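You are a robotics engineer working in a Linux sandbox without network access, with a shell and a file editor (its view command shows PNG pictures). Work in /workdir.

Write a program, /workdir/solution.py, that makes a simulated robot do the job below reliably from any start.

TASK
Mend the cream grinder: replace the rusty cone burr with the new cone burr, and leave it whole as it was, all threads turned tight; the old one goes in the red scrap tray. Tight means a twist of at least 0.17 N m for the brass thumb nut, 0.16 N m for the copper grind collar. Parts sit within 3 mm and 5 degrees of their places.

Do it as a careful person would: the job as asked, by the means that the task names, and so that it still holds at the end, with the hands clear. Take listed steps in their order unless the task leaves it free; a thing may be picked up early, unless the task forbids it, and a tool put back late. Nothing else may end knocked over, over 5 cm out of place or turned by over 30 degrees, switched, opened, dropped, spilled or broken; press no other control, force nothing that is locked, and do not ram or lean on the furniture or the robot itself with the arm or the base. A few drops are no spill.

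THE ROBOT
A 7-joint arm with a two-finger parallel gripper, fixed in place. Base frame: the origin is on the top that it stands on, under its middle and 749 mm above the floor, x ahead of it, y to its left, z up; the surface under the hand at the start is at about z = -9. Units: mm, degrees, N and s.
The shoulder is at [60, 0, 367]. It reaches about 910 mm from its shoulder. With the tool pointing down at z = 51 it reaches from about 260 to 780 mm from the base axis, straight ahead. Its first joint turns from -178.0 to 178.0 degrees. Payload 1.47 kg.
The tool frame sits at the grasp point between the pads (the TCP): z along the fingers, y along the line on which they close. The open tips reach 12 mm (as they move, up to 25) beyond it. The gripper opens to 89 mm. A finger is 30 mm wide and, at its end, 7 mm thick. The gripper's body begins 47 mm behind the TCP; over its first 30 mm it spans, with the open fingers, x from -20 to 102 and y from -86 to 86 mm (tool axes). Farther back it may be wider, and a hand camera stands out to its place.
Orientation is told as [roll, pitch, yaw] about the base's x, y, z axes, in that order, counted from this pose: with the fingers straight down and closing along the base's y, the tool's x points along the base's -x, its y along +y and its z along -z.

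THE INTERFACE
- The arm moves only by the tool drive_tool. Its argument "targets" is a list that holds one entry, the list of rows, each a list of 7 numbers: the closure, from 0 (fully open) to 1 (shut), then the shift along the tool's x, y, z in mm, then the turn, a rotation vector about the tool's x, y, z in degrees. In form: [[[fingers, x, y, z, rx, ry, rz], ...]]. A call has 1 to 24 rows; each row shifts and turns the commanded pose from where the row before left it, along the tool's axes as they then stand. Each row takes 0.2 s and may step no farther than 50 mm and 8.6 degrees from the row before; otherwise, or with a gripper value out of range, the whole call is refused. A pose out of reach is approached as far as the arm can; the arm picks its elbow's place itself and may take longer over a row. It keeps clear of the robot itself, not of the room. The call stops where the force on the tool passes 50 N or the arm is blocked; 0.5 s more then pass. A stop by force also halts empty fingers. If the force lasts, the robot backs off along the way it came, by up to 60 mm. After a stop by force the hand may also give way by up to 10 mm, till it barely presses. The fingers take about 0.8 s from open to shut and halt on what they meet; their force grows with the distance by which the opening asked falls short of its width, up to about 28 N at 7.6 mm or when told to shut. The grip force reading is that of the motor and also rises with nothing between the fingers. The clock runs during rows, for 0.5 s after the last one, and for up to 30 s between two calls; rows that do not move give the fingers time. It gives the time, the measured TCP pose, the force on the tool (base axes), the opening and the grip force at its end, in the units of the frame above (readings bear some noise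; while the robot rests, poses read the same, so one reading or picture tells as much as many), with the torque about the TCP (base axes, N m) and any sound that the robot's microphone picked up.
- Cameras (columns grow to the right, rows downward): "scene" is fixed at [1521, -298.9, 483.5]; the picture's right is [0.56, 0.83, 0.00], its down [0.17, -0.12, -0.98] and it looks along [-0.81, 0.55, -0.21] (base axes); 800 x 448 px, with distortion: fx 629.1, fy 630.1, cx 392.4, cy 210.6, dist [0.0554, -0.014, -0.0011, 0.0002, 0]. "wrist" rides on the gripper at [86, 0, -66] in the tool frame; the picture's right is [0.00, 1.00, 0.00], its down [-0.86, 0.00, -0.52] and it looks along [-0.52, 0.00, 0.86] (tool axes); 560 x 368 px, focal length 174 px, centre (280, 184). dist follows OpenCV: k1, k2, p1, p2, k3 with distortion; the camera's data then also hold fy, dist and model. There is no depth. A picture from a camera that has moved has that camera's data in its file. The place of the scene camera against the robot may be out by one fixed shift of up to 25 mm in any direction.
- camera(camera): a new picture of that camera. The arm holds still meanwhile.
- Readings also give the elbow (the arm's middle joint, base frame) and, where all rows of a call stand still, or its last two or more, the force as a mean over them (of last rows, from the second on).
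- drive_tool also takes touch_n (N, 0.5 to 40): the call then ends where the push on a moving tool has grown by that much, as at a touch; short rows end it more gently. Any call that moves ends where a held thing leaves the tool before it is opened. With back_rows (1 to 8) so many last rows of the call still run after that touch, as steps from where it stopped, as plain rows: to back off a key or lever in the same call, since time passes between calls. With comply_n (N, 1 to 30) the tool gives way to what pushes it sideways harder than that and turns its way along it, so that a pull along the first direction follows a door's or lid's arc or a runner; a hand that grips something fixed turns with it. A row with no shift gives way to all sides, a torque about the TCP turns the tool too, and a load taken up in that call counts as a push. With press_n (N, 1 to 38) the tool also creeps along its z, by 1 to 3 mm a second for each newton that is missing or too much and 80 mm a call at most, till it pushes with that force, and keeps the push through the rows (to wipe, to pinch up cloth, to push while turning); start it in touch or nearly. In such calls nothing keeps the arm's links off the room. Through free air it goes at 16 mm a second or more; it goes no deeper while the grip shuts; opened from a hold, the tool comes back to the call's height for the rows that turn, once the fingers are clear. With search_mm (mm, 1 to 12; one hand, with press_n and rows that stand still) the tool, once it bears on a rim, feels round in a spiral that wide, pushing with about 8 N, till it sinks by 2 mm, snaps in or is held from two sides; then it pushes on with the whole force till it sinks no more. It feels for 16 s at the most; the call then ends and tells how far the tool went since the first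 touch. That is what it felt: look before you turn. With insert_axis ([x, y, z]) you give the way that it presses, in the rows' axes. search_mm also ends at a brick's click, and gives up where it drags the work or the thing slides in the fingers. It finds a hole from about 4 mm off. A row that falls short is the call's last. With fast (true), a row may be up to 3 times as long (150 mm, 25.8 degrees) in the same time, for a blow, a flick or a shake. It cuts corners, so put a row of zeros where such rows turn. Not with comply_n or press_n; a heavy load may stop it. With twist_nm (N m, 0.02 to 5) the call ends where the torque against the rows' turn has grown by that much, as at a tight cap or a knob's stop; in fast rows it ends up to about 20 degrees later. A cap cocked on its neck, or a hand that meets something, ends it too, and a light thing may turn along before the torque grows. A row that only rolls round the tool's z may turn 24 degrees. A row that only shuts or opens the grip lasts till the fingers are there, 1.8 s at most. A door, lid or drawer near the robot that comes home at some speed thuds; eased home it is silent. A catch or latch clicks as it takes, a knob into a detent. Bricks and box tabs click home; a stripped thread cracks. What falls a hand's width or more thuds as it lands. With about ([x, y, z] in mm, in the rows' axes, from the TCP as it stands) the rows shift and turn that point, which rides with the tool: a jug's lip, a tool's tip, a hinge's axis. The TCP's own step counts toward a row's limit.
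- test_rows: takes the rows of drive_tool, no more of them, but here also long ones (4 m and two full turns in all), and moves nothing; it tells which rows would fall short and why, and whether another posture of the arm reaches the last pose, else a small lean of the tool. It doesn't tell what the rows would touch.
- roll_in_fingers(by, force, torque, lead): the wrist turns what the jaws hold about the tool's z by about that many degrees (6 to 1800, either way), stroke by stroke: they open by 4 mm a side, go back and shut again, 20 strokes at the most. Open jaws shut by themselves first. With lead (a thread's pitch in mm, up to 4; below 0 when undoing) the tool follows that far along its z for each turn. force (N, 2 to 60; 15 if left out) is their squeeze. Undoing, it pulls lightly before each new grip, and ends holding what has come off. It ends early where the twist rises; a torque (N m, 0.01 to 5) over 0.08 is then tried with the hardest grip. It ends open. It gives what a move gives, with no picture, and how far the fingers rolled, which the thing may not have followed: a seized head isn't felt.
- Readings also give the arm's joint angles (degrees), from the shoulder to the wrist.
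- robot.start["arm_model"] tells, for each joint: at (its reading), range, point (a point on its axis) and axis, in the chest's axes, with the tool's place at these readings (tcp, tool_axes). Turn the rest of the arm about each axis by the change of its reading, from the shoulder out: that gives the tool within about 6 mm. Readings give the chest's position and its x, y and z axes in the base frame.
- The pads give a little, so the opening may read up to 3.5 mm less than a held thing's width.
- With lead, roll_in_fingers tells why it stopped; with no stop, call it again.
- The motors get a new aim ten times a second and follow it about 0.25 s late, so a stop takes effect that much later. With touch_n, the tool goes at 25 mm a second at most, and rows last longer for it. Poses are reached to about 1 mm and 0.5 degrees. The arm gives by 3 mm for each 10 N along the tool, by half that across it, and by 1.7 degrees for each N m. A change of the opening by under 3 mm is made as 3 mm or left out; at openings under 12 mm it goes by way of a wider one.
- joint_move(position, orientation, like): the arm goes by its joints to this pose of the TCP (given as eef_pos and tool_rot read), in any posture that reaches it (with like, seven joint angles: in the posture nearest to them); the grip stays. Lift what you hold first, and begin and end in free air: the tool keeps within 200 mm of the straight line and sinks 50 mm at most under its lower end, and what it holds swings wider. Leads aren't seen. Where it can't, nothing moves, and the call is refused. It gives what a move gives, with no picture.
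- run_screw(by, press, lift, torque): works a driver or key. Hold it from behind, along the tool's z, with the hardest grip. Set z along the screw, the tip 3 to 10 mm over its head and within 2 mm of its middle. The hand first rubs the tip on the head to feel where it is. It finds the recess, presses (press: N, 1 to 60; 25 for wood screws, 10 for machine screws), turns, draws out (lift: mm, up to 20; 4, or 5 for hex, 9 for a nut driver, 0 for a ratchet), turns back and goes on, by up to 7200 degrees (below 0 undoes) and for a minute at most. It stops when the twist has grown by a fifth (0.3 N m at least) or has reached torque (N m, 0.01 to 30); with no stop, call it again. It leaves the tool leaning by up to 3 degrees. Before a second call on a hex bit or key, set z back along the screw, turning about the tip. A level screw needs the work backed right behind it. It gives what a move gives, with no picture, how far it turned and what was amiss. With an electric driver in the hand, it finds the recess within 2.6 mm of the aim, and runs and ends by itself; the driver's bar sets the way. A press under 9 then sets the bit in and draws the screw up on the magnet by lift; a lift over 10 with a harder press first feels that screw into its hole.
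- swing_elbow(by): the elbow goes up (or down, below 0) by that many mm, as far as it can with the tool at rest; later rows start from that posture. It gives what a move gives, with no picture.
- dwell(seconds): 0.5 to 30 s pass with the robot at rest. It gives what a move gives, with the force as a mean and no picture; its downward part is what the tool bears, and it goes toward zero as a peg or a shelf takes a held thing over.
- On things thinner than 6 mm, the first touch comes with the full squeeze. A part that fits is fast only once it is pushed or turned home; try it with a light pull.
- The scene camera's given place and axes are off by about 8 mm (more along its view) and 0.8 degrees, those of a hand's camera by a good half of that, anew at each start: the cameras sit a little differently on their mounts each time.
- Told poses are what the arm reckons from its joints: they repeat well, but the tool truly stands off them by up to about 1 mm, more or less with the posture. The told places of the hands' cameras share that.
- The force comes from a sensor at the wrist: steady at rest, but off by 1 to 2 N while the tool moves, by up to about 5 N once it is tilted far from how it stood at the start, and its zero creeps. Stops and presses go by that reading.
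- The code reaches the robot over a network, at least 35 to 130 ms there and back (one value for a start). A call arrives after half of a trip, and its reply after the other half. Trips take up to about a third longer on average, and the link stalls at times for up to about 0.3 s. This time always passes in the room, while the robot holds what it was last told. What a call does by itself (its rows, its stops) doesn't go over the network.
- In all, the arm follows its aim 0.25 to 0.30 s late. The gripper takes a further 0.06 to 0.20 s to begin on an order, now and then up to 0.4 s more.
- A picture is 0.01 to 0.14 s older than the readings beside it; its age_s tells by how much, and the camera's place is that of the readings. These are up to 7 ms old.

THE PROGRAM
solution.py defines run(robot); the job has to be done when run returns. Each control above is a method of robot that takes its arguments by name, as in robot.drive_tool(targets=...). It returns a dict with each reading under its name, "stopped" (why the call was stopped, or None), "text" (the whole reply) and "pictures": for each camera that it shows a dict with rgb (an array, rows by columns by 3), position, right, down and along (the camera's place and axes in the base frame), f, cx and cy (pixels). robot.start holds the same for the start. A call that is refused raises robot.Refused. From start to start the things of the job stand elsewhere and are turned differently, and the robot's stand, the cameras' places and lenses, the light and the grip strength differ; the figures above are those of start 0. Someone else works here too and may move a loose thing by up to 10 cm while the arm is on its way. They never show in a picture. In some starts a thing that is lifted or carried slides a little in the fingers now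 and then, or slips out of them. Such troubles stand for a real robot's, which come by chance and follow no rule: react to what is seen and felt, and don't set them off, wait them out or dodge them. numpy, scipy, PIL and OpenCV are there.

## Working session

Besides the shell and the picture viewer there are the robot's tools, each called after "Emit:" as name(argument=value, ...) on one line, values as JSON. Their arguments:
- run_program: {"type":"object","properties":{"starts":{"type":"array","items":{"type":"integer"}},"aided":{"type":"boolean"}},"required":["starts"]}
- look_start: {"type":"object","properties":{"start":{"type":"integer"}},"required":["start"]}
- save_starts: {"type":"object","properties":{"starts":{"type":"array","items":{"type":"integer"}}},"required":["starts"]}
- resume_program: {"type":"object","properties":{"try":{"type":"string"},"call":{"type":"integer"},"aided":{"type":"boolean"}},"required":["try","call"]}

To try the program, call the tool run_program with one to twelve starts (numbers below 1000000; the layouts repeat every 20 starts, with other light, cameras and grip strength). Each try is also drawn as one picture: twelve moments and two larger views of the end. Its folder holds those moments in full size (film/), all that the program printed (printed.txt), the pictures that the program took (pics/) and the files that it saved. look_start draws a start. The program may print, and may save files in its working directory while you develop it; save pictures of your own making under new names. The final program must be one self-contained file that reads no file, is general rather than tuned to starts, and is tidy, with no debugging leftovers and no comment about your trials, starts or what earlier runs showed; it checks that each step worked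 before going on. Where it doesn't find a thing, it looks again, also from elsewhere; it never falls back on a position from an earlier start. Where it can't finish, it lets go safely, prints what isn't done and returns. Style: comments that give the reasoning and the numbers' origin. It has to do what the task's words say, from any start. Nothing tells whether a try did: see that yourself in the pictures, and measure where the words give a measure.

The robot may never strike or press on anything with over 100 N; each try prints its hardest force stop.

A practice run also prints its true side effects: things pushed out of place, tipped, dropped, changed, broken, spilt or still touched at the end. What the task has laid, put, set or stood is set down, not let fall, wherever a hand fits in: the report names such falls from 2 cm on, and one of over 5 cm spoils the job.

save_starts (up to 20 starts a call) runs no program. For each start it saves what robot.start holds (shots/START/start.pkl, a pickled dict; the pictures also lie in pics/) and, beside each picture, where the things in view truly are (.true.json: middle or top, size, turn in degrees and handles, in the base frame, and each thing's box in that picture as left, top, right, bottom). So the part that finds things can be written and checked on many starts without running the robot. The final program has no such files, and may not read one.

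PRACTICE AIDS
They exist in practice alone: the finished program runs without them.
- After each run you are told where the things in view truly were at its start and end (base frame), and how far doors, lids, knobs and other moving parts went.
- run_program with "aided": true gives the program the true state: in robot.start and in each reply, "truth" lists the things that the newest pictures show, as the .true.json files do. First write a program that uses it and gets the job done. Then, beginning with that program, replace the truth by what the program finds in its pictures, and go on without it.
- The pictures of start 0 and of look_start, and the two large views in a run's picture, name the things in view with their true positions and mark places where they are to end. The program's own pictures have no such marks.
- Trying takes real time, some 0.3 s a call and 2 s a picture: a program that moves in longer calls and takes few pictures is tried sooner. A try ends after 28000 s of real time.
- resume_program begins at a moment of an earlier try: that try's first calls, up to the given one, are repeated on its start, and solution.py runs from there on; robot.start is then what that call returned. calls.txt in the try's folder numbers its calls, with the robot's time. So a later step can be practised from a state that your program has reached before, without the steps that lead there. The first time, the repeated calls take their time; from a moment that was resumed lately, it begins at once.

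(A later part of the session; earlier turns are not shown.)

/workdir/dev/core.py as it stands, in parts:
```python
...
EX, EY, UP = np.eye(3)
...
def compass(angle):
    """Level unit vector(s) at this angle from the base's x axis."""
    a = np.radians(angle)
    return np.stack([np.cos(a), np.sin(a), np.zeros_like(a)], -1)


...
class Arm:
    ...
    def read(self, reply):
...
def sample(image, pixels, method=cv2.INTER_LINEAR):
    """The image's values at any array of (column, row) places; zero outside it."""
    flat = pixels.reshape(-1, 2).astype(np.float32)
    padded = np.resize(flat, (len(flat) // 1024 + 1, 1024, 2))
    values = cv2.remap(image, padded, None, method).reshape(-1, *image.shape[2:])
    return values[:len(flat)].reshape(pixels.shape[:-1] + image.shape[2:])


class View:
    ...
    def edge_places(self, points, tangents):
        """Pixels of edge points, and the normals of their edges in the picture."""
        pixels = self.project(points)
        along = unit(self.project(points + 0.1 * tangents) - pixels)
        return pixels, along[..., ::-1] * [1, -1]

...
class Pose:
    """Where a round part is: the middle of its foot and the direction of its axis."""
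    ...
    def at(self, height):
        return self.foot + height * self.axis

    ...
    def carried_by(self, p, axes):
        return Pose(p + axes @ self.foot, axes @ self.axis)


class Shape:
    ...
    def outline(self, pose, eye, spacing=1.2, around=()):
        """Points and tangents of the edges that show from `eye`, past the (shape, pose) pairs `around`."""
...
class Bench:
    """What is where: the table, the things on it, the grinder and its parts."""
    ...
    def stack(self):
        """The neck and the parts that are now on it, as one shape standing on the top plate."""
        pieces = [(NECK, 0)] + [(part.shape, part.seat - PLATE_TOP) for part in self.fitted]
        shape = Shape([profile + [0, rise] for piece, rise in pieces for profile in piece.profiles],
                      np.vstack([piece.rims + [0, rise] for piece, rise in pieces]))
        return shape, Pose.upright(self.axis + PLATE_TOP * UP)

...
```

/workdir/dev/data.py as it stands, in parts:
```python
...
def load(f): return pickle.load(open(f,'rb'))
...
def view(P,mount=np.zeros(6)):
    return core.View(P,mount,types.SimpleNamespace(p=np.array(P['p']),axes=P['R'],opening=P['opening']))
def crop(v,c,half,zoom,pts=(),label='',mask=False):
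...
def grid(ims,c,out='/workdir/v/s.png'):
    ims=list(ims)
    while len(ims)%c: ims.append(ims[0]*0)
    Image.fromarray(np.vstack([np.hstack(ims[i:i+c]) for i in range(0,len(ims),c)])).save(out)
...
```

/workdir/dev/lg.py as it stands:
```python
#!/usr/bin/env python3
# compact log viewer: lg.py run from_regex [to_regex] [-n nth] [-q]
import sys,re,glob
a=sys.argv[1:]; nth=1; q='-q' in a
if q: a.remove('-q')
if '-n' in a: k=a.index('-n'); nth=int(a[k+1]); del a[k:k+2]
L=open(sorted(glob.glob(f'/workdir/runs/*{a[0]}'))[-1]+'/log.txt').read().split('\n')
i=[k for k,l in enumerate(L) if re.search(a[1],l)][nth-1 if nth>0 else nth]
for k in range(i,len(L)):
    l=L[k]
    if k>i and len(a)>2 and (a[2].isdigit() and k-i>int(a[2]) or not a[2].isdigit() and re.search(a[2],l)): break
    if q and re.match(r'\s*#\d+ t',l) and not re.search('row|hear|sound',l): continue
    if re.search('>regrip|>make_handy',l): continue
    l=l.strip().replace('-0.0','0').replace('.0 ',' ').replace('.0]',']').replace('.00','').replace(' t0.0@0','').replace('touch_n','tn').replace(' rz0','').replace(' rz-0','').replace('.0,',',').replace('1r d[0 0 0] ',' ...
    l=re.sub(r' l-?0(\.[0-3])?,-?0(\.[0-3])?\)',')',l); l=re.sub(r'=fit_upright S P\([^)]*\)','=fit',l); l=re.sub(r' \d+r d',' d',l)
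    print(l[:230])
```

```bash
cd /workdir; python3 - <<'E'
s=open('dev/lg.py').read()
s=s.replace("l=l.strip().replace('-0.0','0')","l=re.sub(r'-0\\.0+\\b','0',l.strip())")
open('dev/lg.py','w').write(s)
E
dev/lg.py 012_start16 '^>fit ring' '^>fit hopper' | grep -v "^#[0-9]* t[0-9]* | .*o71"; dev/lg.py 012_start16 '^>fit hopper' | grep -E "true|fit|sight"
```

```text
>fit ring
>take_loose ring
#320 t634 d[-93.9 -192 169] rz-57 | [16.4 431 49] H(96) F [-0.7 0.1 -0.2] T-0.01 o66.6
#321 pic 58 take_loose
=fit -> (P([16.8 431.4 -4.8]), 0.75)
=tab_bearing -> 99.81
>grip ring P([16.8 431.4 -4.6])
#322 t635 d[-0.3 -0.1 11.6] tn=6 | [17.2 431.4 37.7] H(95.9) F [-0.9 0.2 -0.2] T0 o66.6
#323 t637 d[0 -0.4 5] tn=5 | [16.5 430.9 32.3] H(96) F [-0.7 0.1 -0.2] T0 o66.6
#324 t639 | [16.4 430.8 32.1] H(95.9) F [-0.8 0.1 -0.1] T-0.01 o43.2
=shut_on P([0.4 0 36.9] t179.9@0) None
#325 t640 d[0 0 -25.2] | [16.4 430.4 57.6] H(96) F [-0.8 0.3 -1.7] T-0.01 o43.2  true[16, 432, 32] tilt0
>offer ring 83.19
#326 t643 d[-49.8 210.6 -184.8] rz13 | [226.3 384.2 242.4] H(83.5) F [-0.9 0.4 -1.5] T-0.01 o43.2  true[226, 386, 217] tilt0
#327 pic 59 offer
=sight_held P([-0.1 -0.4 37.7] t179.9@-0) None
=fit -> (P([231.6 429.3 137.4]), 0.43)
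=sight_grinder True [231.6 429.3 -4.6] 263.33
=tab_bearing -> 87.37
#328 t644 d[45.8 -0.6 0] rz4 | [232.2 429.9 241.5] H(79.2) F [-1 0.1 -1.6] T0 o43.2  true[232, 431, 216] tilt0
#329 t646 d[0 0 19.2] tn=4 | [231.6 429.5 222.4] H(79.2) F [-1 0.2 -1.4] T0 o43.2  true[232, 431, 197] tilt0
#330 t651 d[-0.1 0.3 37.5] tn=3 | [232.5 429.5 184] H(79.2) F [-0.9 0.3 -1.4] T0 o43.2  true[233, 431, 159] tilt0
#331 t652 d[0 0.1 12.5] tn=3 | [232 429.4 180.8] H(79.2) F [-1.1 -0.2 -1.5] T0 o43.2 row 4: touch true[232, 430, 156] tilt0
#332 t670 d[0 0 0] press_n=8 search_mm=3 | [231.4 429.9 173] H(76.7 l0.6,-0.1) F [-2.4 -0.8 6.1] T0 o42.9  the tool went since the first touch: [-0.3, 0.6, -2.8] true[232, 430, 151] tilt0
#333 t671 d[-0.6 1 7.7] tn=3 | [231 429.6 172.9] H(76.3) F [0.9 -0.7 0.3] T-0.04 o42.9 row 2: touch true[231, 430, 151] tilt0
#334 t672 | [229.9 430.2 172.8] H(75.7 l0.5,0.2) F [-0.5 0.1 -0.1] T-0.01 o67.2
#335 t674 d[0 0 -44.5] | [230.2 429.5 217.4] H(75.7 l0.5,0.2) F [-1 0.3 -0.5] T-0.01 o67.2
#336 pic 60 fit
=fit -> (P([230.6 429.5 137.3]), 0.38)
=sight_grinder True [230.6 429.5 -4.6] 263.33
>fit collar
>take_loose collar
#337 t677 d[67 -172 162.3] rz-13 | [70.4 521.2 54.7] H(88.8) F [-0.8 0.5 -0.2] T0 o83.2
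#338 pic 61 take_loose
=fit -> (P([71.1 521.4 -4.9]), 0.65)
>grip collar P([71.1 521.4 -4.6])
#339 t678 d[0.2 0.7 20.6] tn=6 | [71.7 520.5 34.4] H(88.7) F [-1.1 0.1 -0.3] T-0.01 o83.2
#340 t680 d[0.8 -0.6 5] tn=5 | [70.8 521.8 30] H(88.7) F [-0.9 0.2 -0.2] T0 o83.2
#341 t682 | [70.9 521.7 30] H(88.7) F [-0.9 0.2 -0.1] T0 o58.9
=shut_on P([-0.4 0 34.6] t179.9@180) None
#342 t683 d[0 0 -25] | [70.9 521.9 54.7] H(88.7) F [-1.2 0.1 -1.3] T-0.01 o58.9  true[71, 522, 37] tilt0
>offer collar 213.34
#343 t688 d[-154.3 44.8 -185.7] rz-125 | [276.5 460.1 240.6] H(-146.2 l-0.4,-0.4) F [-1.2 0.4 -1.1] T0 o58.2  true[277, 460, 223] tilt1
#344 pic 62 offer
=sight_held P([0 0.4 35.6] t179.9@-180) None
=fit -> (P([230.6 429.6 137.4]), 0.40)
=sight_grinder True [230.6 429.6 -4.6] 263.33
#345 t689 d[54.5 -0.4 0] | [230.8 430.3 240.7] H(-146.6) F [-1.4 0.3 -1.1] T0 o58.2  true[231, 430, 223] tilt0
#346 t691 d[0 0 19.2] tn=4 | [230.7 430.1 221.9] H(-146.5) F [-1.4 -0.1 -1.4] T-0.01 o58.2  true[231, 430, 204] tilt0
#347 t696 d[0.2 -0.6 38.2] tn=3 | [230.8 429.9 183.6] H(-146.5) F [-1.1 0.2 -1.4] T0 o58.2  true[231, 430, 166] tilt0
#348 t698 d[0.1 -0.2 12.7] tn=3 | [231.4 429.8 179.3] H(-146.5) F [-0.9 0.1 -0.2] T0 o58.2 row 5: touch true[232, 430, 162] tilt0
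>screw_on collar
#349 t699 d[0 0 1.2] | [231.4 429.8 179.3] H(-146.6) F [-0.3 -2.7 2.8] T0.03 o58.2  true[232, 430, 162] tilt0
#350 t704 d[0 0 1.5] rz278 twist_nm=0.08 | [231.4 429.9 177.6] H(-65) F [0 -3.4 4.6] T0.02 o58.2  true[232, 430, 160] tilt0
#351 t705 d[0 0 0.1] rz12 twist_nm=0.08 | [231.4 430 177.5] H(-76.5) F [-0.3 -3.4 4.7] T0.01 o58.2  true[232, 430, 160] tilt0
#352 t707 d[0 0 -5] tn=4 | [231.4 430 177.6] H(-76.4) F [-0.3 -0.1 -0.3] T-0.03 o58.2 row 6: touch true[232, 430, 160] tilt0
=comes_away -> False
#353 t708 | [231.1 430 177.5] H(-76.4) F [-0.8 0.1 -0.3] T-0.01 o70.7
#354 t712 d[0 0 0] rz-290 | [230.5 430.4 177.7] H(-146.2) F [-1.5 0.6 -0.5] T-0.02 o70.7
#355 t713 d[0.3 -0.7 1.9] | [231 428.8 176.2] H(-146.5) F [-0.9 0.2 -0.4] T-0.01 o70.7
#356 t714 | [230.7 429.2 176.4] H(-146.4) F [-1.2 -0.2 1.1] T0 o58.9
=shut_on P([-0.2 0 34.2] t179.9@-0) None
#357 t715 d[0 0 1.2] | [230.7 429.2 176.4] H(-146.4) F [-1.5 -2.5 5.1] T-0.01 o58.9  true[232, 430, 160] tilt0
#358 t724 d[0 0 1.5] rz278 twist_nm=0.08 | [232 429.1 174.6] H(-64.7) F [-1.2 -3.6 6.9] T0.01 o58.9  true[232, 430, 158] tilt0
#359 t724 d[0 0 0.1] rz12 twist_nm=0.08 | [231.8 429.1 174.6] H(-76.4) F [-1 -3.5 7] T0.03 o58.9  true[232, 430, 158] tilt0
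#360 t726 d[0 0 -5] tn=4 | [231.8 429.1 174.6] H(-76.5) F [0.3 0 0] T-0.01 o58.9 row 6: touch true[232, 430, 158] tilt0
=comes_away -> False
#362 t731 d[0 0 0] rz-290 | [231.6 428.9 175.7] H(-146.1) F [-0.4 -0.2 -0.7] T-0.02 o71.0
#363 t732 d[0.4 1.1 1.5] | [230.2 430.1 173.4] H(-146.4) F [-1 0.5 -0.4] T-0.02 o71.0
#364 t734 | [230.8 429.4 173.7] H(-146.6) F [0.3 -1 0.2] T0.01 o58.9
=shut_on P([-0.2 0 33] t179.8@0) None
#365 t739 d[0 0 1.5] rz279 twist_nm=0.08 | [231.8 429.1 172.1] H(-65.1) F [2 -4.1 2.6] T0.01 o58.9  true[232, 430, 157] tilt0
#366 t740 d[0 0 0.1] rz12 twist_nm=0.08 | [231.7 429 172] H(-76.6) F [2 -4 2.8] T0.01 o58.9  true[232, 430, 157] tilt0
#368 t745 d[0 0 0] rz-290 | [229.8 430.5 170.8] H(-146.4) F [-0.9 0.4 -0.5] T-0.02 o71.0
#369 t746 d[-0.2 -1.2 -2] | [230.8 428.9 172.2] H(-146.7) F [-0.8 0.4 -0.6] T-0.01 o71.0
#370 t748 | [230.6 429.2 172.4] H(-146.6) F [-0.9 0.6 -0.2] T-0.01 o58.9
=shut_on P([-0.3 0 33.2] t180.0@-0) None
#371 t754 d[0 0 1.5] rz278 twist_nm=0.08 | [232.4 430 171.5] H(21.9) F [-1.7 1 0] T-0.13 o58.9 row 18: twist true[232, 430, 156] tilt0
#373 t756 d[0 0 0] rz-46 | [232.7 430.1 171.7] H(68.8) F [-1 0.4 -0.2] T0 o71.0
#374 t757 d[-1.1 -1.6 -0.5] | [230.7 429.9 171.7] H(68.5) F [-0.9 0.5 -0.5] T-0.01 o71.0
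#375 t759 | [231.3 429.8 172.5] H(68.4) F [1.2 1.3 -0.3] T0.04 o58.9
=shut_on P([-0.4 0 33.4] t179.8@0) None
#376 t760 d[0 0 0] rz3 | [231.3 429.8 172.5] H(65.9) F [2.6 1.4 -0.5] T0.15 o58.9  true[232, 430, 156] tilt0
#377 t761 d[0 0 0] rz3 | [231.3 429.8 172.5] H(63.2) F [2.8 1.2 -0.4] T0.19 o58.9  true[232, 430, 156] tilt0
#378 t763 d[0 0 0] rz3 | [231.3 429.8 172.4] H(60.3) F [2.7 1.3 -0.4] T0.21 o58.9  true[232, 430, 156] tilt0
#379 t764 d[0 0 0] rz3 | [231.3 429.8 172.4] H(57.1) F [2.2 1.5 -0.3] T0.25 o58.9  true[232, 430, 156] tilt0
#380 t765 d[0 0 0] rz3 | [231.3 429.7 172.4] H(54.4) F [2.5 1.3 -0.5] T0.28 o58.9  true[232, 430, 156] tilt0
#381 t766 | [230.6 430 172.1] H(53.8) F [-0.1 0.7 -0.5] T-0.01 o83.2
#382 t768 d[0.1 0 -45] | [230.1 429.4 216.8] H(53.8) F [-0.9 0.9 -0.5] T-0.01 o83.2
#383 pic 63 fit
=fit -> (P([231.1 429.6 137.1]), 0.57)
=sight_grinder True [231.1 429.6 -4.6] 263.33
>fit hopper
=fit -> (P([88.5 323.9 -5]), 0.67)
#389 t777 d[0 0 -25] | [88.3 323.6 64.5] H(84.9) F [-0.8 0.8 -1] T-0.01 o57.3  true[89, 324, 43] tilt0
#390 t780 d[80.2 109.6 -185.7] rz17 | [211.9 378.9 250.8] H(68.6) F [-0.8 0.6 -0.9] T-0.01 o57.3  true[212, 380, 229] tilt0
=sight_held P([0.9 -0.3 44.6] t179.8@-180) None
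=fit -> (P([230.8 428.9 137]), 0.62)
=sight_grinder True [230.8 428.9 -4.6] 263.33
#392 t781 d[52.4 -0.1 0] | [230.8 428.3 250.4] H(68.2) F [-0.8 0.6 -1.1] T0 o57.3  true[231, 429, 228] tilt0
#393 t783 d[0 0 20.3] tn=4 | [230.2 428 229.8] H(68.3) F [-0.5 0.7 -0.6] T-0.01 o57.3  true[231, 429, 208] tilt0
#394 t787 d[0.1 0.5 26] tn=3 | [231 428.6 208.2] H(68.2) F [-0.5 1.1 0.3] T-0.02 o57.3 row 17: touch true[231, 429, 186] tilt0
#397 pic 66 fit
=fit -> (P([230.7 428.7 137.3]), 0.54)
=sight_grinder True [230.7 428.7 -4.6] 263.33
>fit bellows
=fit -> (P([358.8 125.7 -4.8]), 0.90)
#403 t800 d[0 0 -25] | [359.3 126 64.8] H(22.8) F [-0.9 0.7 -0.7] T-0.01 o38.7  true[360, 126, 40] tilt0
#404 t803 d[70.3 -294.3 -213] rz-46 | [209.7 378.9 277.2] H(68.3) F [-1 0.5 -0.7] T-0.01 o38.7  true[210, 379, 253] tilt0
=sight_held P([-0.1 0 44.6] t179.9@-180) None
=fit -> (P([230.5 429 137.2]), 0.75)
=sight_grinder True [230.5 429 -4.6] 263.33
#406 t804 d[54.3 0.1 0] | [230.1 430.2 276.3] H(68.6) F [-0.8 0.5 -1] T0 o38.7  true[231, 430, 252] tilt0
#407 t806 d[0 0 19.7] tn=4 | [230.7 429.7 257.5] H(68.6) F [-0.9 0.8 -0.7] T-0.01 o38.7  true[231, 430, 233] tilt0
#408 t808 d[-0.7 0.1 17] tn=3 | [230.4 428.7 246] H(68.6) F [-0.9 0.5 0.2] T-0.01 o38.7 row 10: touch true[231, 429, 222] tilt0
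#411 pic 69 fit
=fit -> (P([230.2 428.4 137.2]), 0.70)
=sight_grinder True [230.2 428.4 -4.6] 263.33
>fit lid
=fit -> (P([287.6 576.6 -4.7]), 0.70)
#417 t820 d[0 0 -25.4] | [287.9 575.9 64.1] H(68.5) F [-1 0.7 -0.6] T-0.01 o17.6  true[288, 576, 36] tilt0
#418 t823 d[-212.9 0.7 -246.5] | [210.3 378.1 310.1] H(68.5) F [-0.6 0.8 -0.5] T-0.01 o17.6  true[211, 378, 282] tilt0
=sight_held P([-0.4 -0.2 43.5] t180.0@-110) None
=fit -> (P([230.2 428.7 137.3]), 0.61)
=sight_grinder True [230.2 428.7 -4.6] 263.33
#420 t825 d[54.7 0 0] | [230.9 428.8 310.3] H(68.6) F [-0.9 0.8 -0.4] T-0.01 o17.6  true[231, 429, 282] tilt0
#421 t826 d[0 0 19.5] tn=4 | [230 429.1 290.9] H(68.6) F [-0.8 0.9 -0.4] T-0.01 o17.6  true[230, 429, 263] tilt0
#422 t829 d[0.1 0.5 16] tn=3 | [230.7 429 278.7] H(68.5) F [-1 0.7 0.3] T-0.01 o17.6 row 11: touch true[231, 429, 250] tilt0
#425 pic 72 fit
=fit -> (P([230.1 428.7 137.3]), 0.66)
=sight_grinder True [230.1 428.7 -4.6] 263.33
```

```bash
cd /workdir; grep -n "!!\|^>" runs/012_start3/log.txt; python3 - <<'E'
import pickle,glob
P=pickle.load(open(sorted(glob.glob('/workdir/runs/012_start16/p057*'))[0],'rb'))
print(P['truth']['brass thumb nut']); print(P['truth']['copper grind collar'])
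E
```

```text
1:>survey
27:>fetch_spare new
45:>take_off lid
72:>take_off bellows
98:>take_off hopper
125:>take_off collar
183:>take_off ring
211:>take_off nut
294:  !!set_down Trouble('the brass thumb nut slipped out of the fingers')
295:>take_off nut
342:>scrap rusty
369:>fit new
396:>fit nut
506:>fit ring
537:>fit collar
561:!!fit Trouble('the copper grind collar does not go into its place')
562:>fit collar
624:>fit hopper
652:>fit bellows
676:!!fit Trouble('the bellows does not go into its place')
677:>fit bellows
690:!!fit Trouble('the bellows does not go into its place')
691:>fit bellows
704:!!fit Trouble('the bellows does not go into its place')
{'name': 'brass thumb nut', 'centre': [232.0, 430.0, 174.0], 'size': [24.0, 24.0, 13.0], 'yaw': 64.0, 'tilt': 0, 'foot_top_z': [167.0, 180.0]}
{'name': 'copper grind collar', 'centre': [72.0, 522.0, 13.0], 'size': [59.0, 59.0, 34.0], 'yaw': -141.0, 'tilt': 0, 'foot_top_z': [-4.0, 30.0]}
```

```bash
cd /workdir; dev/lg.py 012_start3 '^>take_off nut' '^>scrap' | tail -68 | grep -v _extra | head -60;  dev/lg.py 012_start3 '>offer collar' 26; dev/lg.py 012_start3 '^>fit bellows' 26
```

```text
#180 t347 | [385.2 464.8 199.5] H(-159.7) F [0.8 -0.2 -0.5] T-0.01 o36.0
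#181 t351 d[0 0 0] rz290 | [384.8 464.5 199.3] H(-89.9) F [0.7 0.1 -0.4] T-0.01 o36.0
#182 t352 d[-0.1 0 0.5] | [385.1 464.4 199.5] H(-89.9) F [0.7 -0.1 -0.5] T0 o36.0
#183 t353 | [384.9 465.1 199.6] H(-89.9) F [1.6 0.1 -0.5] T-0.03 o22.8
=shut_on P([-0.3 0 27.8] t179.9@180) None
#184 t356 d[0 0 -0.8] rz-290 | [384.9 464.6 200.4] H(-159.8) F [1.4 -0.6 -0.3] T0.01 o22.4  true[385, 464, 178] tilt0
#185 t358 d[0 0 -5] tn=4 | [384.9 464.6 200.4] H(-160) F [0.8 -0.2 -0.9] T0.01 o22.4 row 4: touch true[385, 464, 178] tilt0
=comes_away -> False
#186 t359 | [384.8 464.9 200.6] H(-160) F [0.8 0.1 -0.5] T-0.01 o35.6
#187 t362 d[0 0 0] rz290 | [384.8 465.2 200.7] H(-89.9) F [1 0.2 -0.3] T-0.01 o35.6
#188 t363 d[0.2 0 0.7] | [384.8 464.8 199.5] H(-89.6) F [0.8 0 -0.5] T-0.01 o35.6
#189 t364 | [384.9 464.8 199.4] H(-89.6) F [0.9 0 -0.3] T-0.01 o24.1
=shut_on P([0.1 0 26.9] t179.9@180) None
#190 t367 d[0 0 -0.8] rz-290 | [384.9 464.5 201.5] H(-159.7) F [0.8 0 -1] T0 o24.1  true[385, 464, 179] tilt0
#191 t369 d[0 0 -5] tn=4 | [384.5 464.6 206.1] H(-159.9) F [0.8 0 -0.9] T-0.01 o24.1  true[385, 464, 184] tilt0
=comes_away -> True
#192 t370 d[0 0.1 -25] | [384.8 464.4 231] H(-159.9) F [0.8 0.3 -1] T-0.01 o24.1  true[385, 464, 209] tilt0
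>park
#193 t376 d[-192.2 -116.3 154.9] rz171 | [389.4 184.8 76.1] H(29.7) F [0.7 0 -1] T0 o24.1  true[389, 184, 55] tilt0
#194 pic 40 park
>set_down [441 214.5 20.6] H(29.4)
#195 t377 d[59.9 -0.1 27.1] | [441 214.3 48.3] H(29.3 l-0.1,0.4) F [0.9 0.3 -0.9] T-0.01 o0 row 3: the held thing left the tool true[404, 193, 0] tilt0
!!set_down Trouble('the brass thumb nut slipped out of the fingers')
>take_off nut
>take_loose nut
#196 t378 d[-0.2 -0.1 -21.1] | [441.3 213.8 69.3] H(29.3) F [0.8 0.1 -0.6] T-0.01 o47.5
#197 pic 41 take_loose
=fit -> (P([433.2 213.6 21.4]), 0.23)
>find nut [440.9 214.3 21.4]
#198 t382 d[-5.9 10.8 -109.3] rz-115 | [453.7 205.4 178.8] H(144.2) F [0.8 0.1 -0.7] T0 o88.8
#199 pic 42 find
#200 t386 d[1.5 -21.2 0] rz115 | [427.6 206.7 179.1] H(29.6) F [0.8 0.2 -0.4] T0 o88.8
#201 pic 43 find
#202 t390 d[1.4 -21.1 0.1] rz115 | [439.9 229.9 179] H(-85.6) F [0.6 -0.2 -0.5] T0.01 o88.8
#203 pic 44 find
=resting_places nut -> ((0.72, P([404.8 194.7 -8.4] t3.4@-138)), (0.34, P([403.3 192.7 4.6] t89.1@33)), (0.33, P([414.3 199.5 5] t90.1@-154)), (0.33, P([413.4 200.8 5.3] t92.4@-139)) ..20) 10s
>examine nut [404.5 194.4 -1.9]
#204 t401 d[17.3 37.8 114] | [402.8 209.1 64.5] H(-85.6) F [0.6 0.1 -0.4] T0 o88.8
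#205 pic 45 examine
#206 t405 d[1.6 20.9 -0.1] rz-115 | [391.4 186.4 64.8] H(29.4) F [0.6 0 -0.3] T0 o88.8
#207 pic 46 examine
#208 t409 d[1.5 21 0] rz-115 | [417 186.2 64.8] H(144.6) F [0.5 0.1 -0.4] T0 o88.8
#209 pic 47 examine
=resting_places nut -> ((0.71, P([404.6 194.1 -7.1] t1.2@17)), (0.25, P([404.8 191.8 5.9] t83.5@124)), (0.23, P([404.5 194 7.1] t97.6@-37)), (0.22, P([406.1 191.2 4.8] t85.7@133)) ..10)
#210 t415 d[7 -10.1 23.9] rz115 | [404.4 194.3 41.1] H(29.5) F [0.7 0.1 0] T0.01 o47.2
#211 pic 48 take_loose
=fit -> (P([405 194.1 -7.1]), 0.76)
>grip nut P([405 194.1 -7.1])
#212 t416 d[0.4 0.4 15.8] tn=6 | [405.2 194 24.6] H(29.6) F [0.4 0.3 -0.5] T0 o47.2
#213 t418 d[-0.1 -0.1 5] tn=5 | [405.6 193.9 20.1] H(29.6) F [0.5 0.2 -0.4] T0 o47.2
#214 t419 | [405.5 193.7 20] H(29.6) F [0.5 0.1 -0.3] T0 o22.4
=shut_on P([-0.4 0 27.2] t179.9@-180) None
#215 t420 d[0 0 -25.9] | [404.6 193.8 45.1] H(29.6) F [0.2 -0.1 -1] T0 o22.4  true[403, 193, 25] tilt0
>park
#216 t422 d[-17.8 -0.2 -30.1] | [389.5 185.2 75.6] H(29.5) F [0.4 0.1 -0.9] T0 o22.4  true[388, 184, 55] tilt0
#217 pic 49 park
>set_down [441.5 214.8 20.9] H(29.4)
#218 t423 d[59.9 -0.1 26.9] | [441.8 214.3 48.2] H(29.5) F [0.3 0.3 -0.6] T0 o22.4  true[441, 213, 28] tilt0
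#219 t425 d[0 -0.2 22.8] tn=4 | [442 215 25] H(29.5) F [0.5 0.2 -0.8] T0 o22.4  true[441, 214, 5] tilt0
#220 t426 d[-0.6 -0.1 17] tn=3 | [442.3 214.9 19.9] H(29.5) F [0.2 0 0] T0.01 o22.4 row 6: touch true[441, 214, 0] tilt0
>offer collar 199.99
#365 t688 d[-202.9 94.1 -185.5] rz-119 | [435.8 483.4 237.6] H(-160.1) F [0.5 0.2 -1.9] T-0.02 o58.1  true[436, 483, 220] tilt0
#366 pic 68 offer
=sight_held P([-0.8 -0.1 35.5] t180.0@-154) None
=fit -> (P([384.2 464.8 135.7]), 0.38)
=sight_grinder True [384.2 464.8 -6.3] 22.50
#367 t690 d[55.9 0.6 0] | [383.4 464.2 237.5] H(-160.3) F [0.4 0.3 -1.9] T-0.02 o58.1  true[384, 464, 220] tilt0
#368 t691 d[0 0 18.5] tn=4 | [383.4 464.5 219.2] H(-160.2) F [0.6 0.3 -1.8] T-0.02 o58.1  true[384, 464, 202] tilt0
#369 t696 d[-0.1 0.1 38.3] tn=3 | [383.6 464.3 184.8] H(-160.2) F [0.7 0.6 -1] T-0.02 o58.1 row 23: touch true[384, 464, 160] tilt2
#370 t714 d[0 0 0] press_n=8 search_mm=3 | [384.6 464.3 183.7] H(-161 l0.5,-0.5) F [2.1 0.6 5.6] T0.01 o58.1  the tool went since the first touch: [0.5, -0.2, -1.2] true[385, 464, 160] tilt0
#371 t715 d[0.9 0.7 16.6] tn=3 | [384.6 464.3 183.7] H(-160.4 l0.5,-0.5) F [0.4 0.7 -1] T0 o58.1 row 3: touch true[385, 464, 160] tilt0
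#372 t716 d[0 0 -55.8] | [384.2 463.5 239.5] H(-160.4 l0.5,-0.5) F [0.5 0.3 -1.9] T-0.02 o58.1  true[385, 463, 215] tilt1
!!fit Trouble('the copper grind collar does not go into its place')
>fit collar
>offer collar 200.10
#373 t718 d[-55 0.5 0.5] | [435.5 482.7 238.8] H(-160.4 l0.5,-0.6) F [0.6 0.2 -1.9] T-0.02 o58.1  true[436, 482, 215] tilt2
#374 pic 69 offer
=sight_held P([-1.2 0 42] t180.0@-30) None
=fit -> (P([382.8 463.8 135.7]), 0.43)
=sight_grinder True [382.8 463.8 -6.3] 22.50
#375 t719 d[57.1 -0.5 -2.1] rz-1 | [382.4 462.5 240.8] H(-159.9) F [0.8 -0.1 -1.6] T-0.02 o58.1  true[383, 462, 217] tilt1
#376 t720 d[0 0 15] tn=4 | [382.3 462.8 225.6] H(-159.9) F [0.6 0.1 -1.7] T-0.02 o58.1  true[383, 462, 201] tilt1
#377 t726 d[0.3 0.6 38.3] tn=3 | [382.1 462.9 188.2] H(-159.9) F [0.7 0.3 -0.9] T-0.02 o58.1 row 24: touch true[383, 462, 164] tilt1
#378 t733 d[0 0 0] press_n=8 search_mm=3 | [385.4 464.1 183.3] H(-159.6 l-0.3,0.4) F [2 0.6 5.2] T-0.03 o58.1 row 3: it sank and bears again, or is held from two sides the tool went since the first touch: [2.8, 1, -5] true[385, 46
#379 t734 d[-0.1 0 8.6] tn=3 | [385.4 464.1 183.3] H(-159.6 l-0.3,0.4) F [0.6 0.5 -0.9] T-0.02 o58.1 row 3: touch true[385, 464, 160] tilt0
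>screw_on collar
#380 t735 d[0 0 1.2] | [385.4 464.1 183.3] H(-159.6 l-0.3,0.4) F [-0.1 -0.5 1.2] T-0.02 o58.1  true[385, 464, 160] tilt0
>fit bellows
>take_loose bellows
#433 t835 d[-188.1 -23.8 181] rz-4 | [260.8 322.1 62.4] H(58.2) F [0.6 0.1 -1.3] T-0.02 o82.5
#434 pic 74 take_loose
=fit -> (P([260.7 323.1 -6.8]), 0.89)
>grip bellows P([260.7 323.1 -6.3])
#435 t837 d[0.6 -0.2 19.2] tn=6 | [260.4 323.7 43.1] H(58.2) F [0.6 -0.1 -1.2] T-0.02 o82.5
#436 t838 d[-0.4 0.6 5] tn=5 | [260.5 322.7 38.5] H(58.2) F [0.7 0 -1.1] T-0.02 o82.5
#437 t840 | [260.9 322.9 39.5] H(58.2) F [0.4 -0.3 1] T-0.02 o39.9
=shut_on P([0.4 0 44.8] t180.0@-0) None
#438 t841 d[0 0 -25] | [260.4 322.5 62.7] H(58.2) F [0.7 0 -1.9] T-0.02 o39.6  true[260, 322, 37] tilt0
>offer bellows 54.99
#439 t843 d[133 24.9 -213.4] rz3 | [354.2 420.4 276.8] H(54.9) F [0.4 0 -1.7] T-0.03 o39.6  true[355, 420, 248] tilt0
#440 pic 75 offer
=sight_held P([0.4 0 44.8] t180.0@-0) None
=fit -> (P([385.5 464.3 135.4]), 0.69)
=sight_grinder True [385.5 464.3 -6.3] 22.50
#441 t845 d[53.5 0.3 0] | [384.7 464.4 276.9] H(54.9) F [0.7 0 -1.7] T-0.02 o39.6  true[385, 464, 248] tilt0
#442 t846 d[0 0 20.1] tn=4 | [385 463.8 256.5] H(54.9) F [0.5 0 -1.7] T-0.01 o39.6  true[385, 463, 228] tilt0
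#443 t849 d[0.2 0.1 17] tn=3 | [385.3 463.9 248.3] H(54.9) F [0.8 0.3 -1] T-0.02 o39.6 row 8: touch true[386, 463, 220] tilt0
#444 t866 d[0 0 0] press_n=8 search_mm=3 | [388.7 462.9 247.8] H(54.7) F [0.1 -0.7 6.2] T0.02 o39.9  the tool went since the first touch: [3.5, -1.3, -0.5] true[389, 462, 220] tilt0
#445 t867 d[-1 -3.4 8.8] tn=3 | [388.4 462.6 247.8] H(55.4) F [0.6 0.2 0.3] T-0.02 o39.6 row 3: touch true[389, 462, 220] tilt0
#446 t868 d[0 0 -28.7] | [388.5 462.3 276.5] H(55.4) F [0.8 0.1 -1.8] T-0.01 o39.6  true[389, 462, 248] tilt0
!!fit Trouble('the bellows does not go into its place')
>fit bellows
>offer bellows 54.97
```

```bash
cd /workdir; dev/lg.py 012_start2 '=survey' 1;  dev/lg.py 012_start2 '>examine'; dev/lg.py 012_start13 '=survey' 0; dev/lg.py 012_start13 '^>take_off bellows' | tail -14
```

```text
=survey [-6.7 0.1 -4.5 -0.3 -0.1 -0.3] [263.6 390.9 -3.6] 323.33 (tray, [191.6 688.9 -3.6], 125) (card, [363.6 221.6 -3.6], 105.83) (leaflet, [503.6 128.9 -3.6], 295.83)
>fetch_spare new
>examine new [372.9 190 24.1]
#24 t56 d[33 -5.3 87.4] rz5 | [371.3 204.5 94.4] H(-83.8) F [0 0.4 0.2] T0.02 o88.7
#25 pic 11 examine
#26 t60 d[1.4 20.9 0.1] rz-115 | [360.1 181.7 94.2] H(31.3) F [0.5 0.4 0.4] T0 o88.7
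#27 pic 12 examine
#28 t64 d[1.5 21 0] rz-115 | [385.7 182 94.5] H(146.3) F [0.3 0.4 0.2] T0.01 o88.7
#29 pic 13 examine
=resting_places new -> ((0.54, P([372.5 189.5 8.9] t0.5@-6)), (0.21, P([339 177.8 9.8] t99.4@1)), (0.20, P([368.1 196.1 25] t103.8@94)), (0.19, P([338.1 172.5 10.4] t96.3@16)) ..20) 3s
>take_off lid
>over_grinder lid 62.49
!!over_grinder OutOfReach('the grinder cannot be reached')
>take_off lid
>over_grinder lid 62.49
!!over_grinder OutOfReach('the grinder cannot be reached')
>take_off lid
>over_grinder lid 62.49
!!over_grinder OutOfReach('the grinder cannot be reached')

=survey [-0.9 -3.5 7.2 0.2 -0.1 0.5] [183.2 497.8 -4.3] 307.50 (tray, [11.2 677.8 -4.3], 140) (card, [297.2 263.8 -4.3], 118.33) (leaflet, [439.2 221.8 -4.3], 291.67)
!!set_down OutOfReach('there is no clear way to set the bellows down')
>take_off bellows
>park
#57 t134 d[-0.1 0.4 0] | [-30.3 280.8 95.7] H(107.8) F [0.4 -0.1 -0.3] T0 o40.3  true[-31, 281, 70] tilt0
#58 pic 21 park
>set_down [-48.8 337.8 40.5] H(107.8)
!!set_down OutOfReach('there is no clear way to set the bellows down')
>take_off bellows
>park
#59 t144 d[0 0 0.1] | [-30.4 280.8 95.7] H(107.8) F [0.1 0.1 -0.4] T0 o40  true[-31, 281, 70] tilt0
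#60 pic 22 park
>set_down [-48.8 337.8 40.5] H(107.8)
!!set_down OutOfReach('there is no clear way to set the bellows down')
```

```bash
cd /workdir/dev; cat >> data.py <<'E'
PARTS={p.name:p for p in (core.LID,core.BELLOWS,core.HOPPER,core.COLLAR,core.RING,core.NUT,core.RUSTY,core.NEW)}
def rp(run,pat): return [load(f) for f in sorted(glob.glob(sorted(glob.glob(f'/workdir/runs/*{run}'))[-1]+f'/p{pat}.pkl'))]
def pn(run,n): return rp(run,f'{n:03d}_*')[0]
def V(P): return view(P,P['mount'])
def bench_of(P):
    b=core.Bench.__new__(core.Bench); B=P['bench']; b.axis=B['axis']; b.z=b.axis[2]; b.yaw=B['yaw']; b.grey=B['grey']; b.fitted=[PARTS[n] for n in B['fitted']]
    b.loose={PARTS[n]:core.Pose(*v) for n,v in B['loose'].items()}; b.panels=B['panels']; return b
def held_of(P): return PARTS[P['held']],core.Pose(*P['in_hand']).carried_by(P['p'],P['R'])
E
cat > t_neck.py <<'E'
from core import *; from data import *
ims=[]
for n in (35,40,45,50,53,56,59,62):
    P=pn('012_start16',n); v=V(P); b=bench_of(P); s,p=b.stack(); pts=[s.outline(p,v.eye,2.0)[0]]
    if P['held']: h,hp=held_of(P); pts.append(h.shape.outline(hp,v.eye,2.0)[0])
    ims.append(crop(v,p.at(25),52,4,pts,f"{n} {[x.name.split()[-1] for x in b.fitted]}"))
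grid(ims,4)
E
python3 t_neck.py
```

```text
(no output)
```

View /workdir/v/s.png

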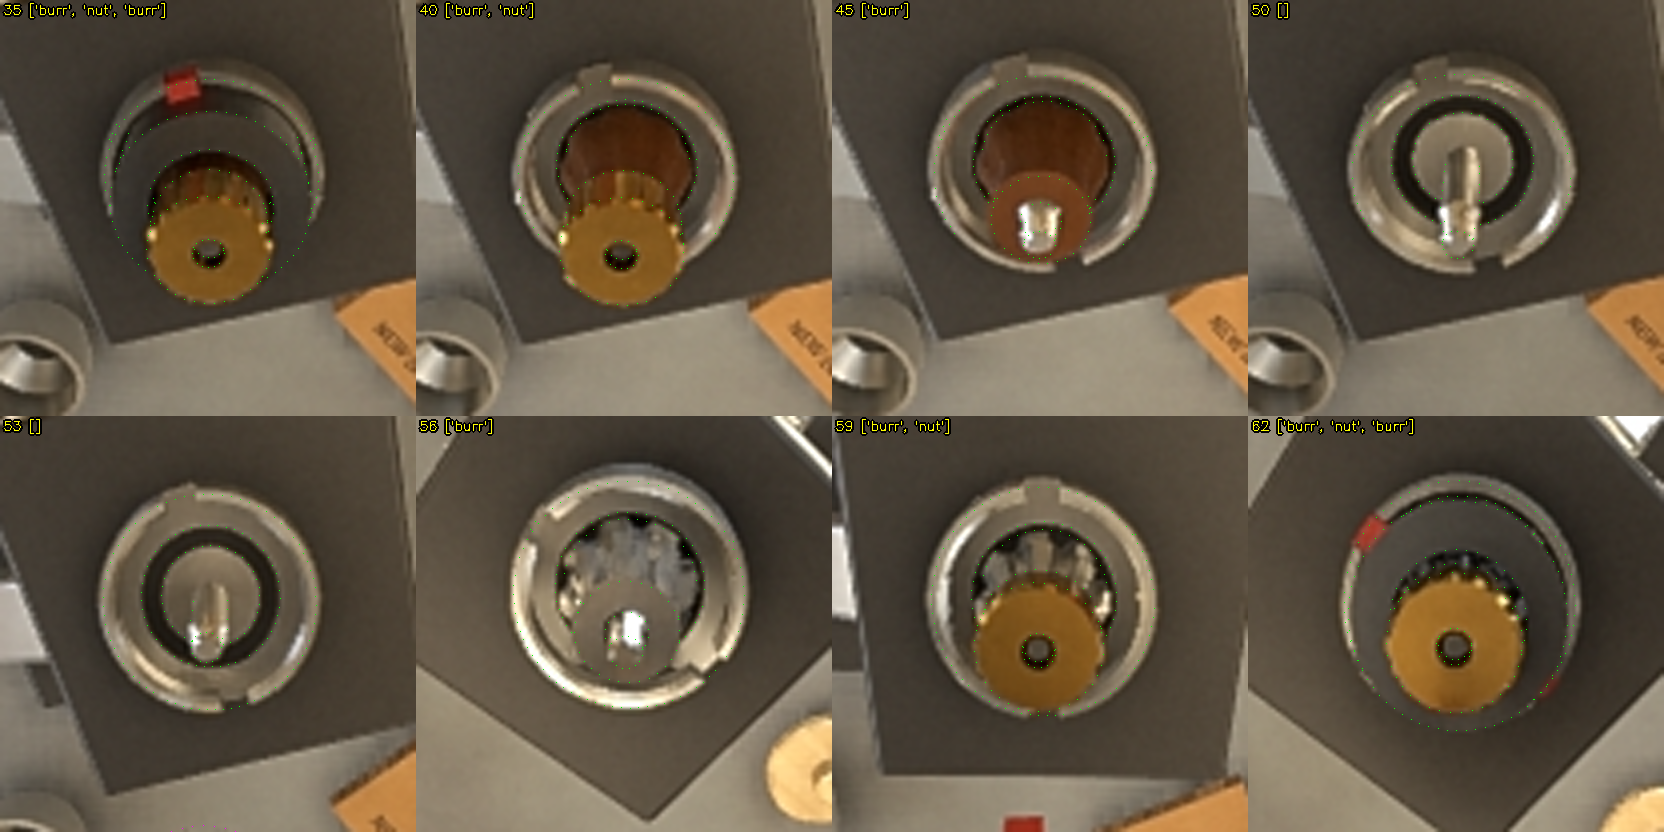

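```bash
cd /workdir/dev; cat > t_scan2.py <<'E'
from core import *; from data import *
import collections
G=collections.defaultdict(list)
AX={'012_start16':(231.2,429.6),'012_start3':None}
for run in AX:
    Ps=[P for P in rp(run,'*') if P.get('bench')]
    ax=np.median([P['bench']['axis'] for P in Ps[:40]],0); print(run,ax)
    for f in sorted(glob.glob(glob.glob(f'/workdir/runs/{run}')[0]+'/p*.pkl')):
        if not any(t in f for t in ('_extra','over_grinder','offer','_fit')): continue
        P=load(f); b=bench_of(P); G[len(b.fitted)].append((V(P),ax,b))
rs=np.arange(2,32,0.1); ims=[]
for k in sorted(G):
    hs=np.arange(138,190,0.2)+(0 if k<5 else 40 if k<6 else 82); S=np.zeros((len(hs),len(rs))); N=S.copy()
    ang=np.arange(0,360,4.)
    for v,ax,b in G[k]:
        pts=ax+rs[None,:,None,None]*compass(ang)[None,None]+hs[:,None,None,None]*UP; tg=np.broadcast_to(compass(ang+90),pts.shape)
        px,n=v.edge_places(pts,tg); d=sample(v.directions*v.open[...,None],px)
        S+=(d[...,0]*(n[...,0]**2-n[...,1]**2)+d[...,1]*2*n[...,0]*n[...,1]).mean(-1)
    S/=len(G[k]); pk=(S==ndimage.maximum_filter(S,(11,13)))&(S>0.17)
    print(k,len(G[k]),sorted([(round(float(S[i,j]),2),round(float(rs[j]),1),round(float(hs[i]),1)) for i,j in np.argwhere(pk)],reverse=True)[:12])
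    ims.append(cv2.applyColorMap((S.clip(0,.7)/.7*255).astype(np.uint8)[::-1],cv2.COLORMAP_JET)[...,::-1].repeat(2,0))
grid(ims,4)
E
python3 t_scan2.py
```

```text
012_start16 [231.18 429.63  -4.6 ]
012_start3 [385.14 464.71  -6.3 ]
0 8 [(0.85, 25.5, 152.0), (0.81, 16.7, 143.8), (0.8, 12.1, 141.8), (0.48, 23.4, 156.2), (0.46, 14.6, 149.8), (0.45, 26.4, 142.6), (0.42, 25.4, 138.0), (0.41, 19.1, 162.2), (0.4, 22.9, 142.2), (0.38, 22.1, 150.8), (0.33, 17.6, 157.6), (0.32, 21.5, 146.0)]
1 12 [(0.81, 25.6, 152.0), (0.56, 24.0, 155.0), (0.54, 16.9, 144.2), (0.48, 22.9, 151.6), (0.47, 10.4, 171.8), (0.45, 26.7, 145.2), (0.36, 2.2, 181.8), (0.33, 20.2, 155.8), (0.32, 21.4, 146.2), (0.32, 3.4, 179.6), (0.3, 22.5, 142.4), (0.28, 3.9, 170.2)]
2 12 [(0.83, 3.3, 184.6), (0.66, 25.6, 151.8), (0.56, 11.0, 185.2), (0.52, 16.8, 144.0), (0.43, 26.3, 142.2), (0.39, 22.9, 152.2), (0.38, 25.3, 138.0), (0.36, 2.0, 182.0), (0.3, 22.5, 142.4), (0.26, 20.8, 156.4), (0.23, 23.5, 165.4), (0.22, 15.1, 178.8)]
3 13 [(0.85, 3.4, 184.6), (0.59, 11.7, 183.6), (0.46, 23.3, 152.2), (0.42, 13.6, 166.2), (0.41, 25.9, 151.6), (0.38, 26.2, 141.4), (0.36, 25.1, 156.6), (0.32, 2.0, 182.2), (0.31, 21.6, 166.0), (0.26, 14.9, 179.0), (0.24, 13.7, 174.6), (0.23, 11.8, 170.8)]
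4 12 [(0.82, 28.6, 177.0), (0.82, 3.3, 184.8), (0.66, 11.8, 183.6), (0.64, 19.1, 174.2), (0.63, 20.3, 177.6), (0.33, 17.9, 180.2), (0.32, 23.0, 183.8), (0.3, 2.0, 182.2), (0.26, 29.4, 142.6), (0.24, 25.1, 164.2), (0.23, 20.7, 187.0), (0.23, 13.6, 166.6)]
5 14 [(0.81, 25.5, 213.0), (0.77, 3.3, 184.8), (0.69, 11.2, 184.4), (0.58, 29.0, 213.0), (0.53, 28.0, 187.4), (0.52, 28.0, 209.4), (0.45, 24.9, 192.8), (0.42, 14.1, 179.6), (0.31, 21.0, 198.6), (0.28, 22.6, 202.4), (0.26, 31.2, 200.2), (0.23, 24.7, 204.0)]
6 10 [(0.81, 21.7, 247.2), (0.71, 29.0, 246.8), (0.37, 24.0, 253.2), (0.28, 26.4, 240.2), (0.26, 29.2, 236.6), (0.26, 20.8, 256.6), (0.25, 29.9, 220.0), (0.21, 16.8, 253.8), (0.2, 31.6, 233.8), (0.18, 29.5, 225.6), (0.18, 12.4, 222.4)]
7 3 [(0.58, 29.5, 252.8), (0.46, 9.1, 267.4), (0.42, 29.4, 248.8), (0.42, 27.0, 256.2), (0.42, 7.1, 269.8), (0.41, 28.6, 246.2), (0.28, 13.4, 262.2), (0.28, 5.2, 248.6), (0.27, 22.3, 261.4), (0.26, 7.4, 251.8), (0.25, 19.8, 264.0), (0.24, 15.1, 259.6)]
```

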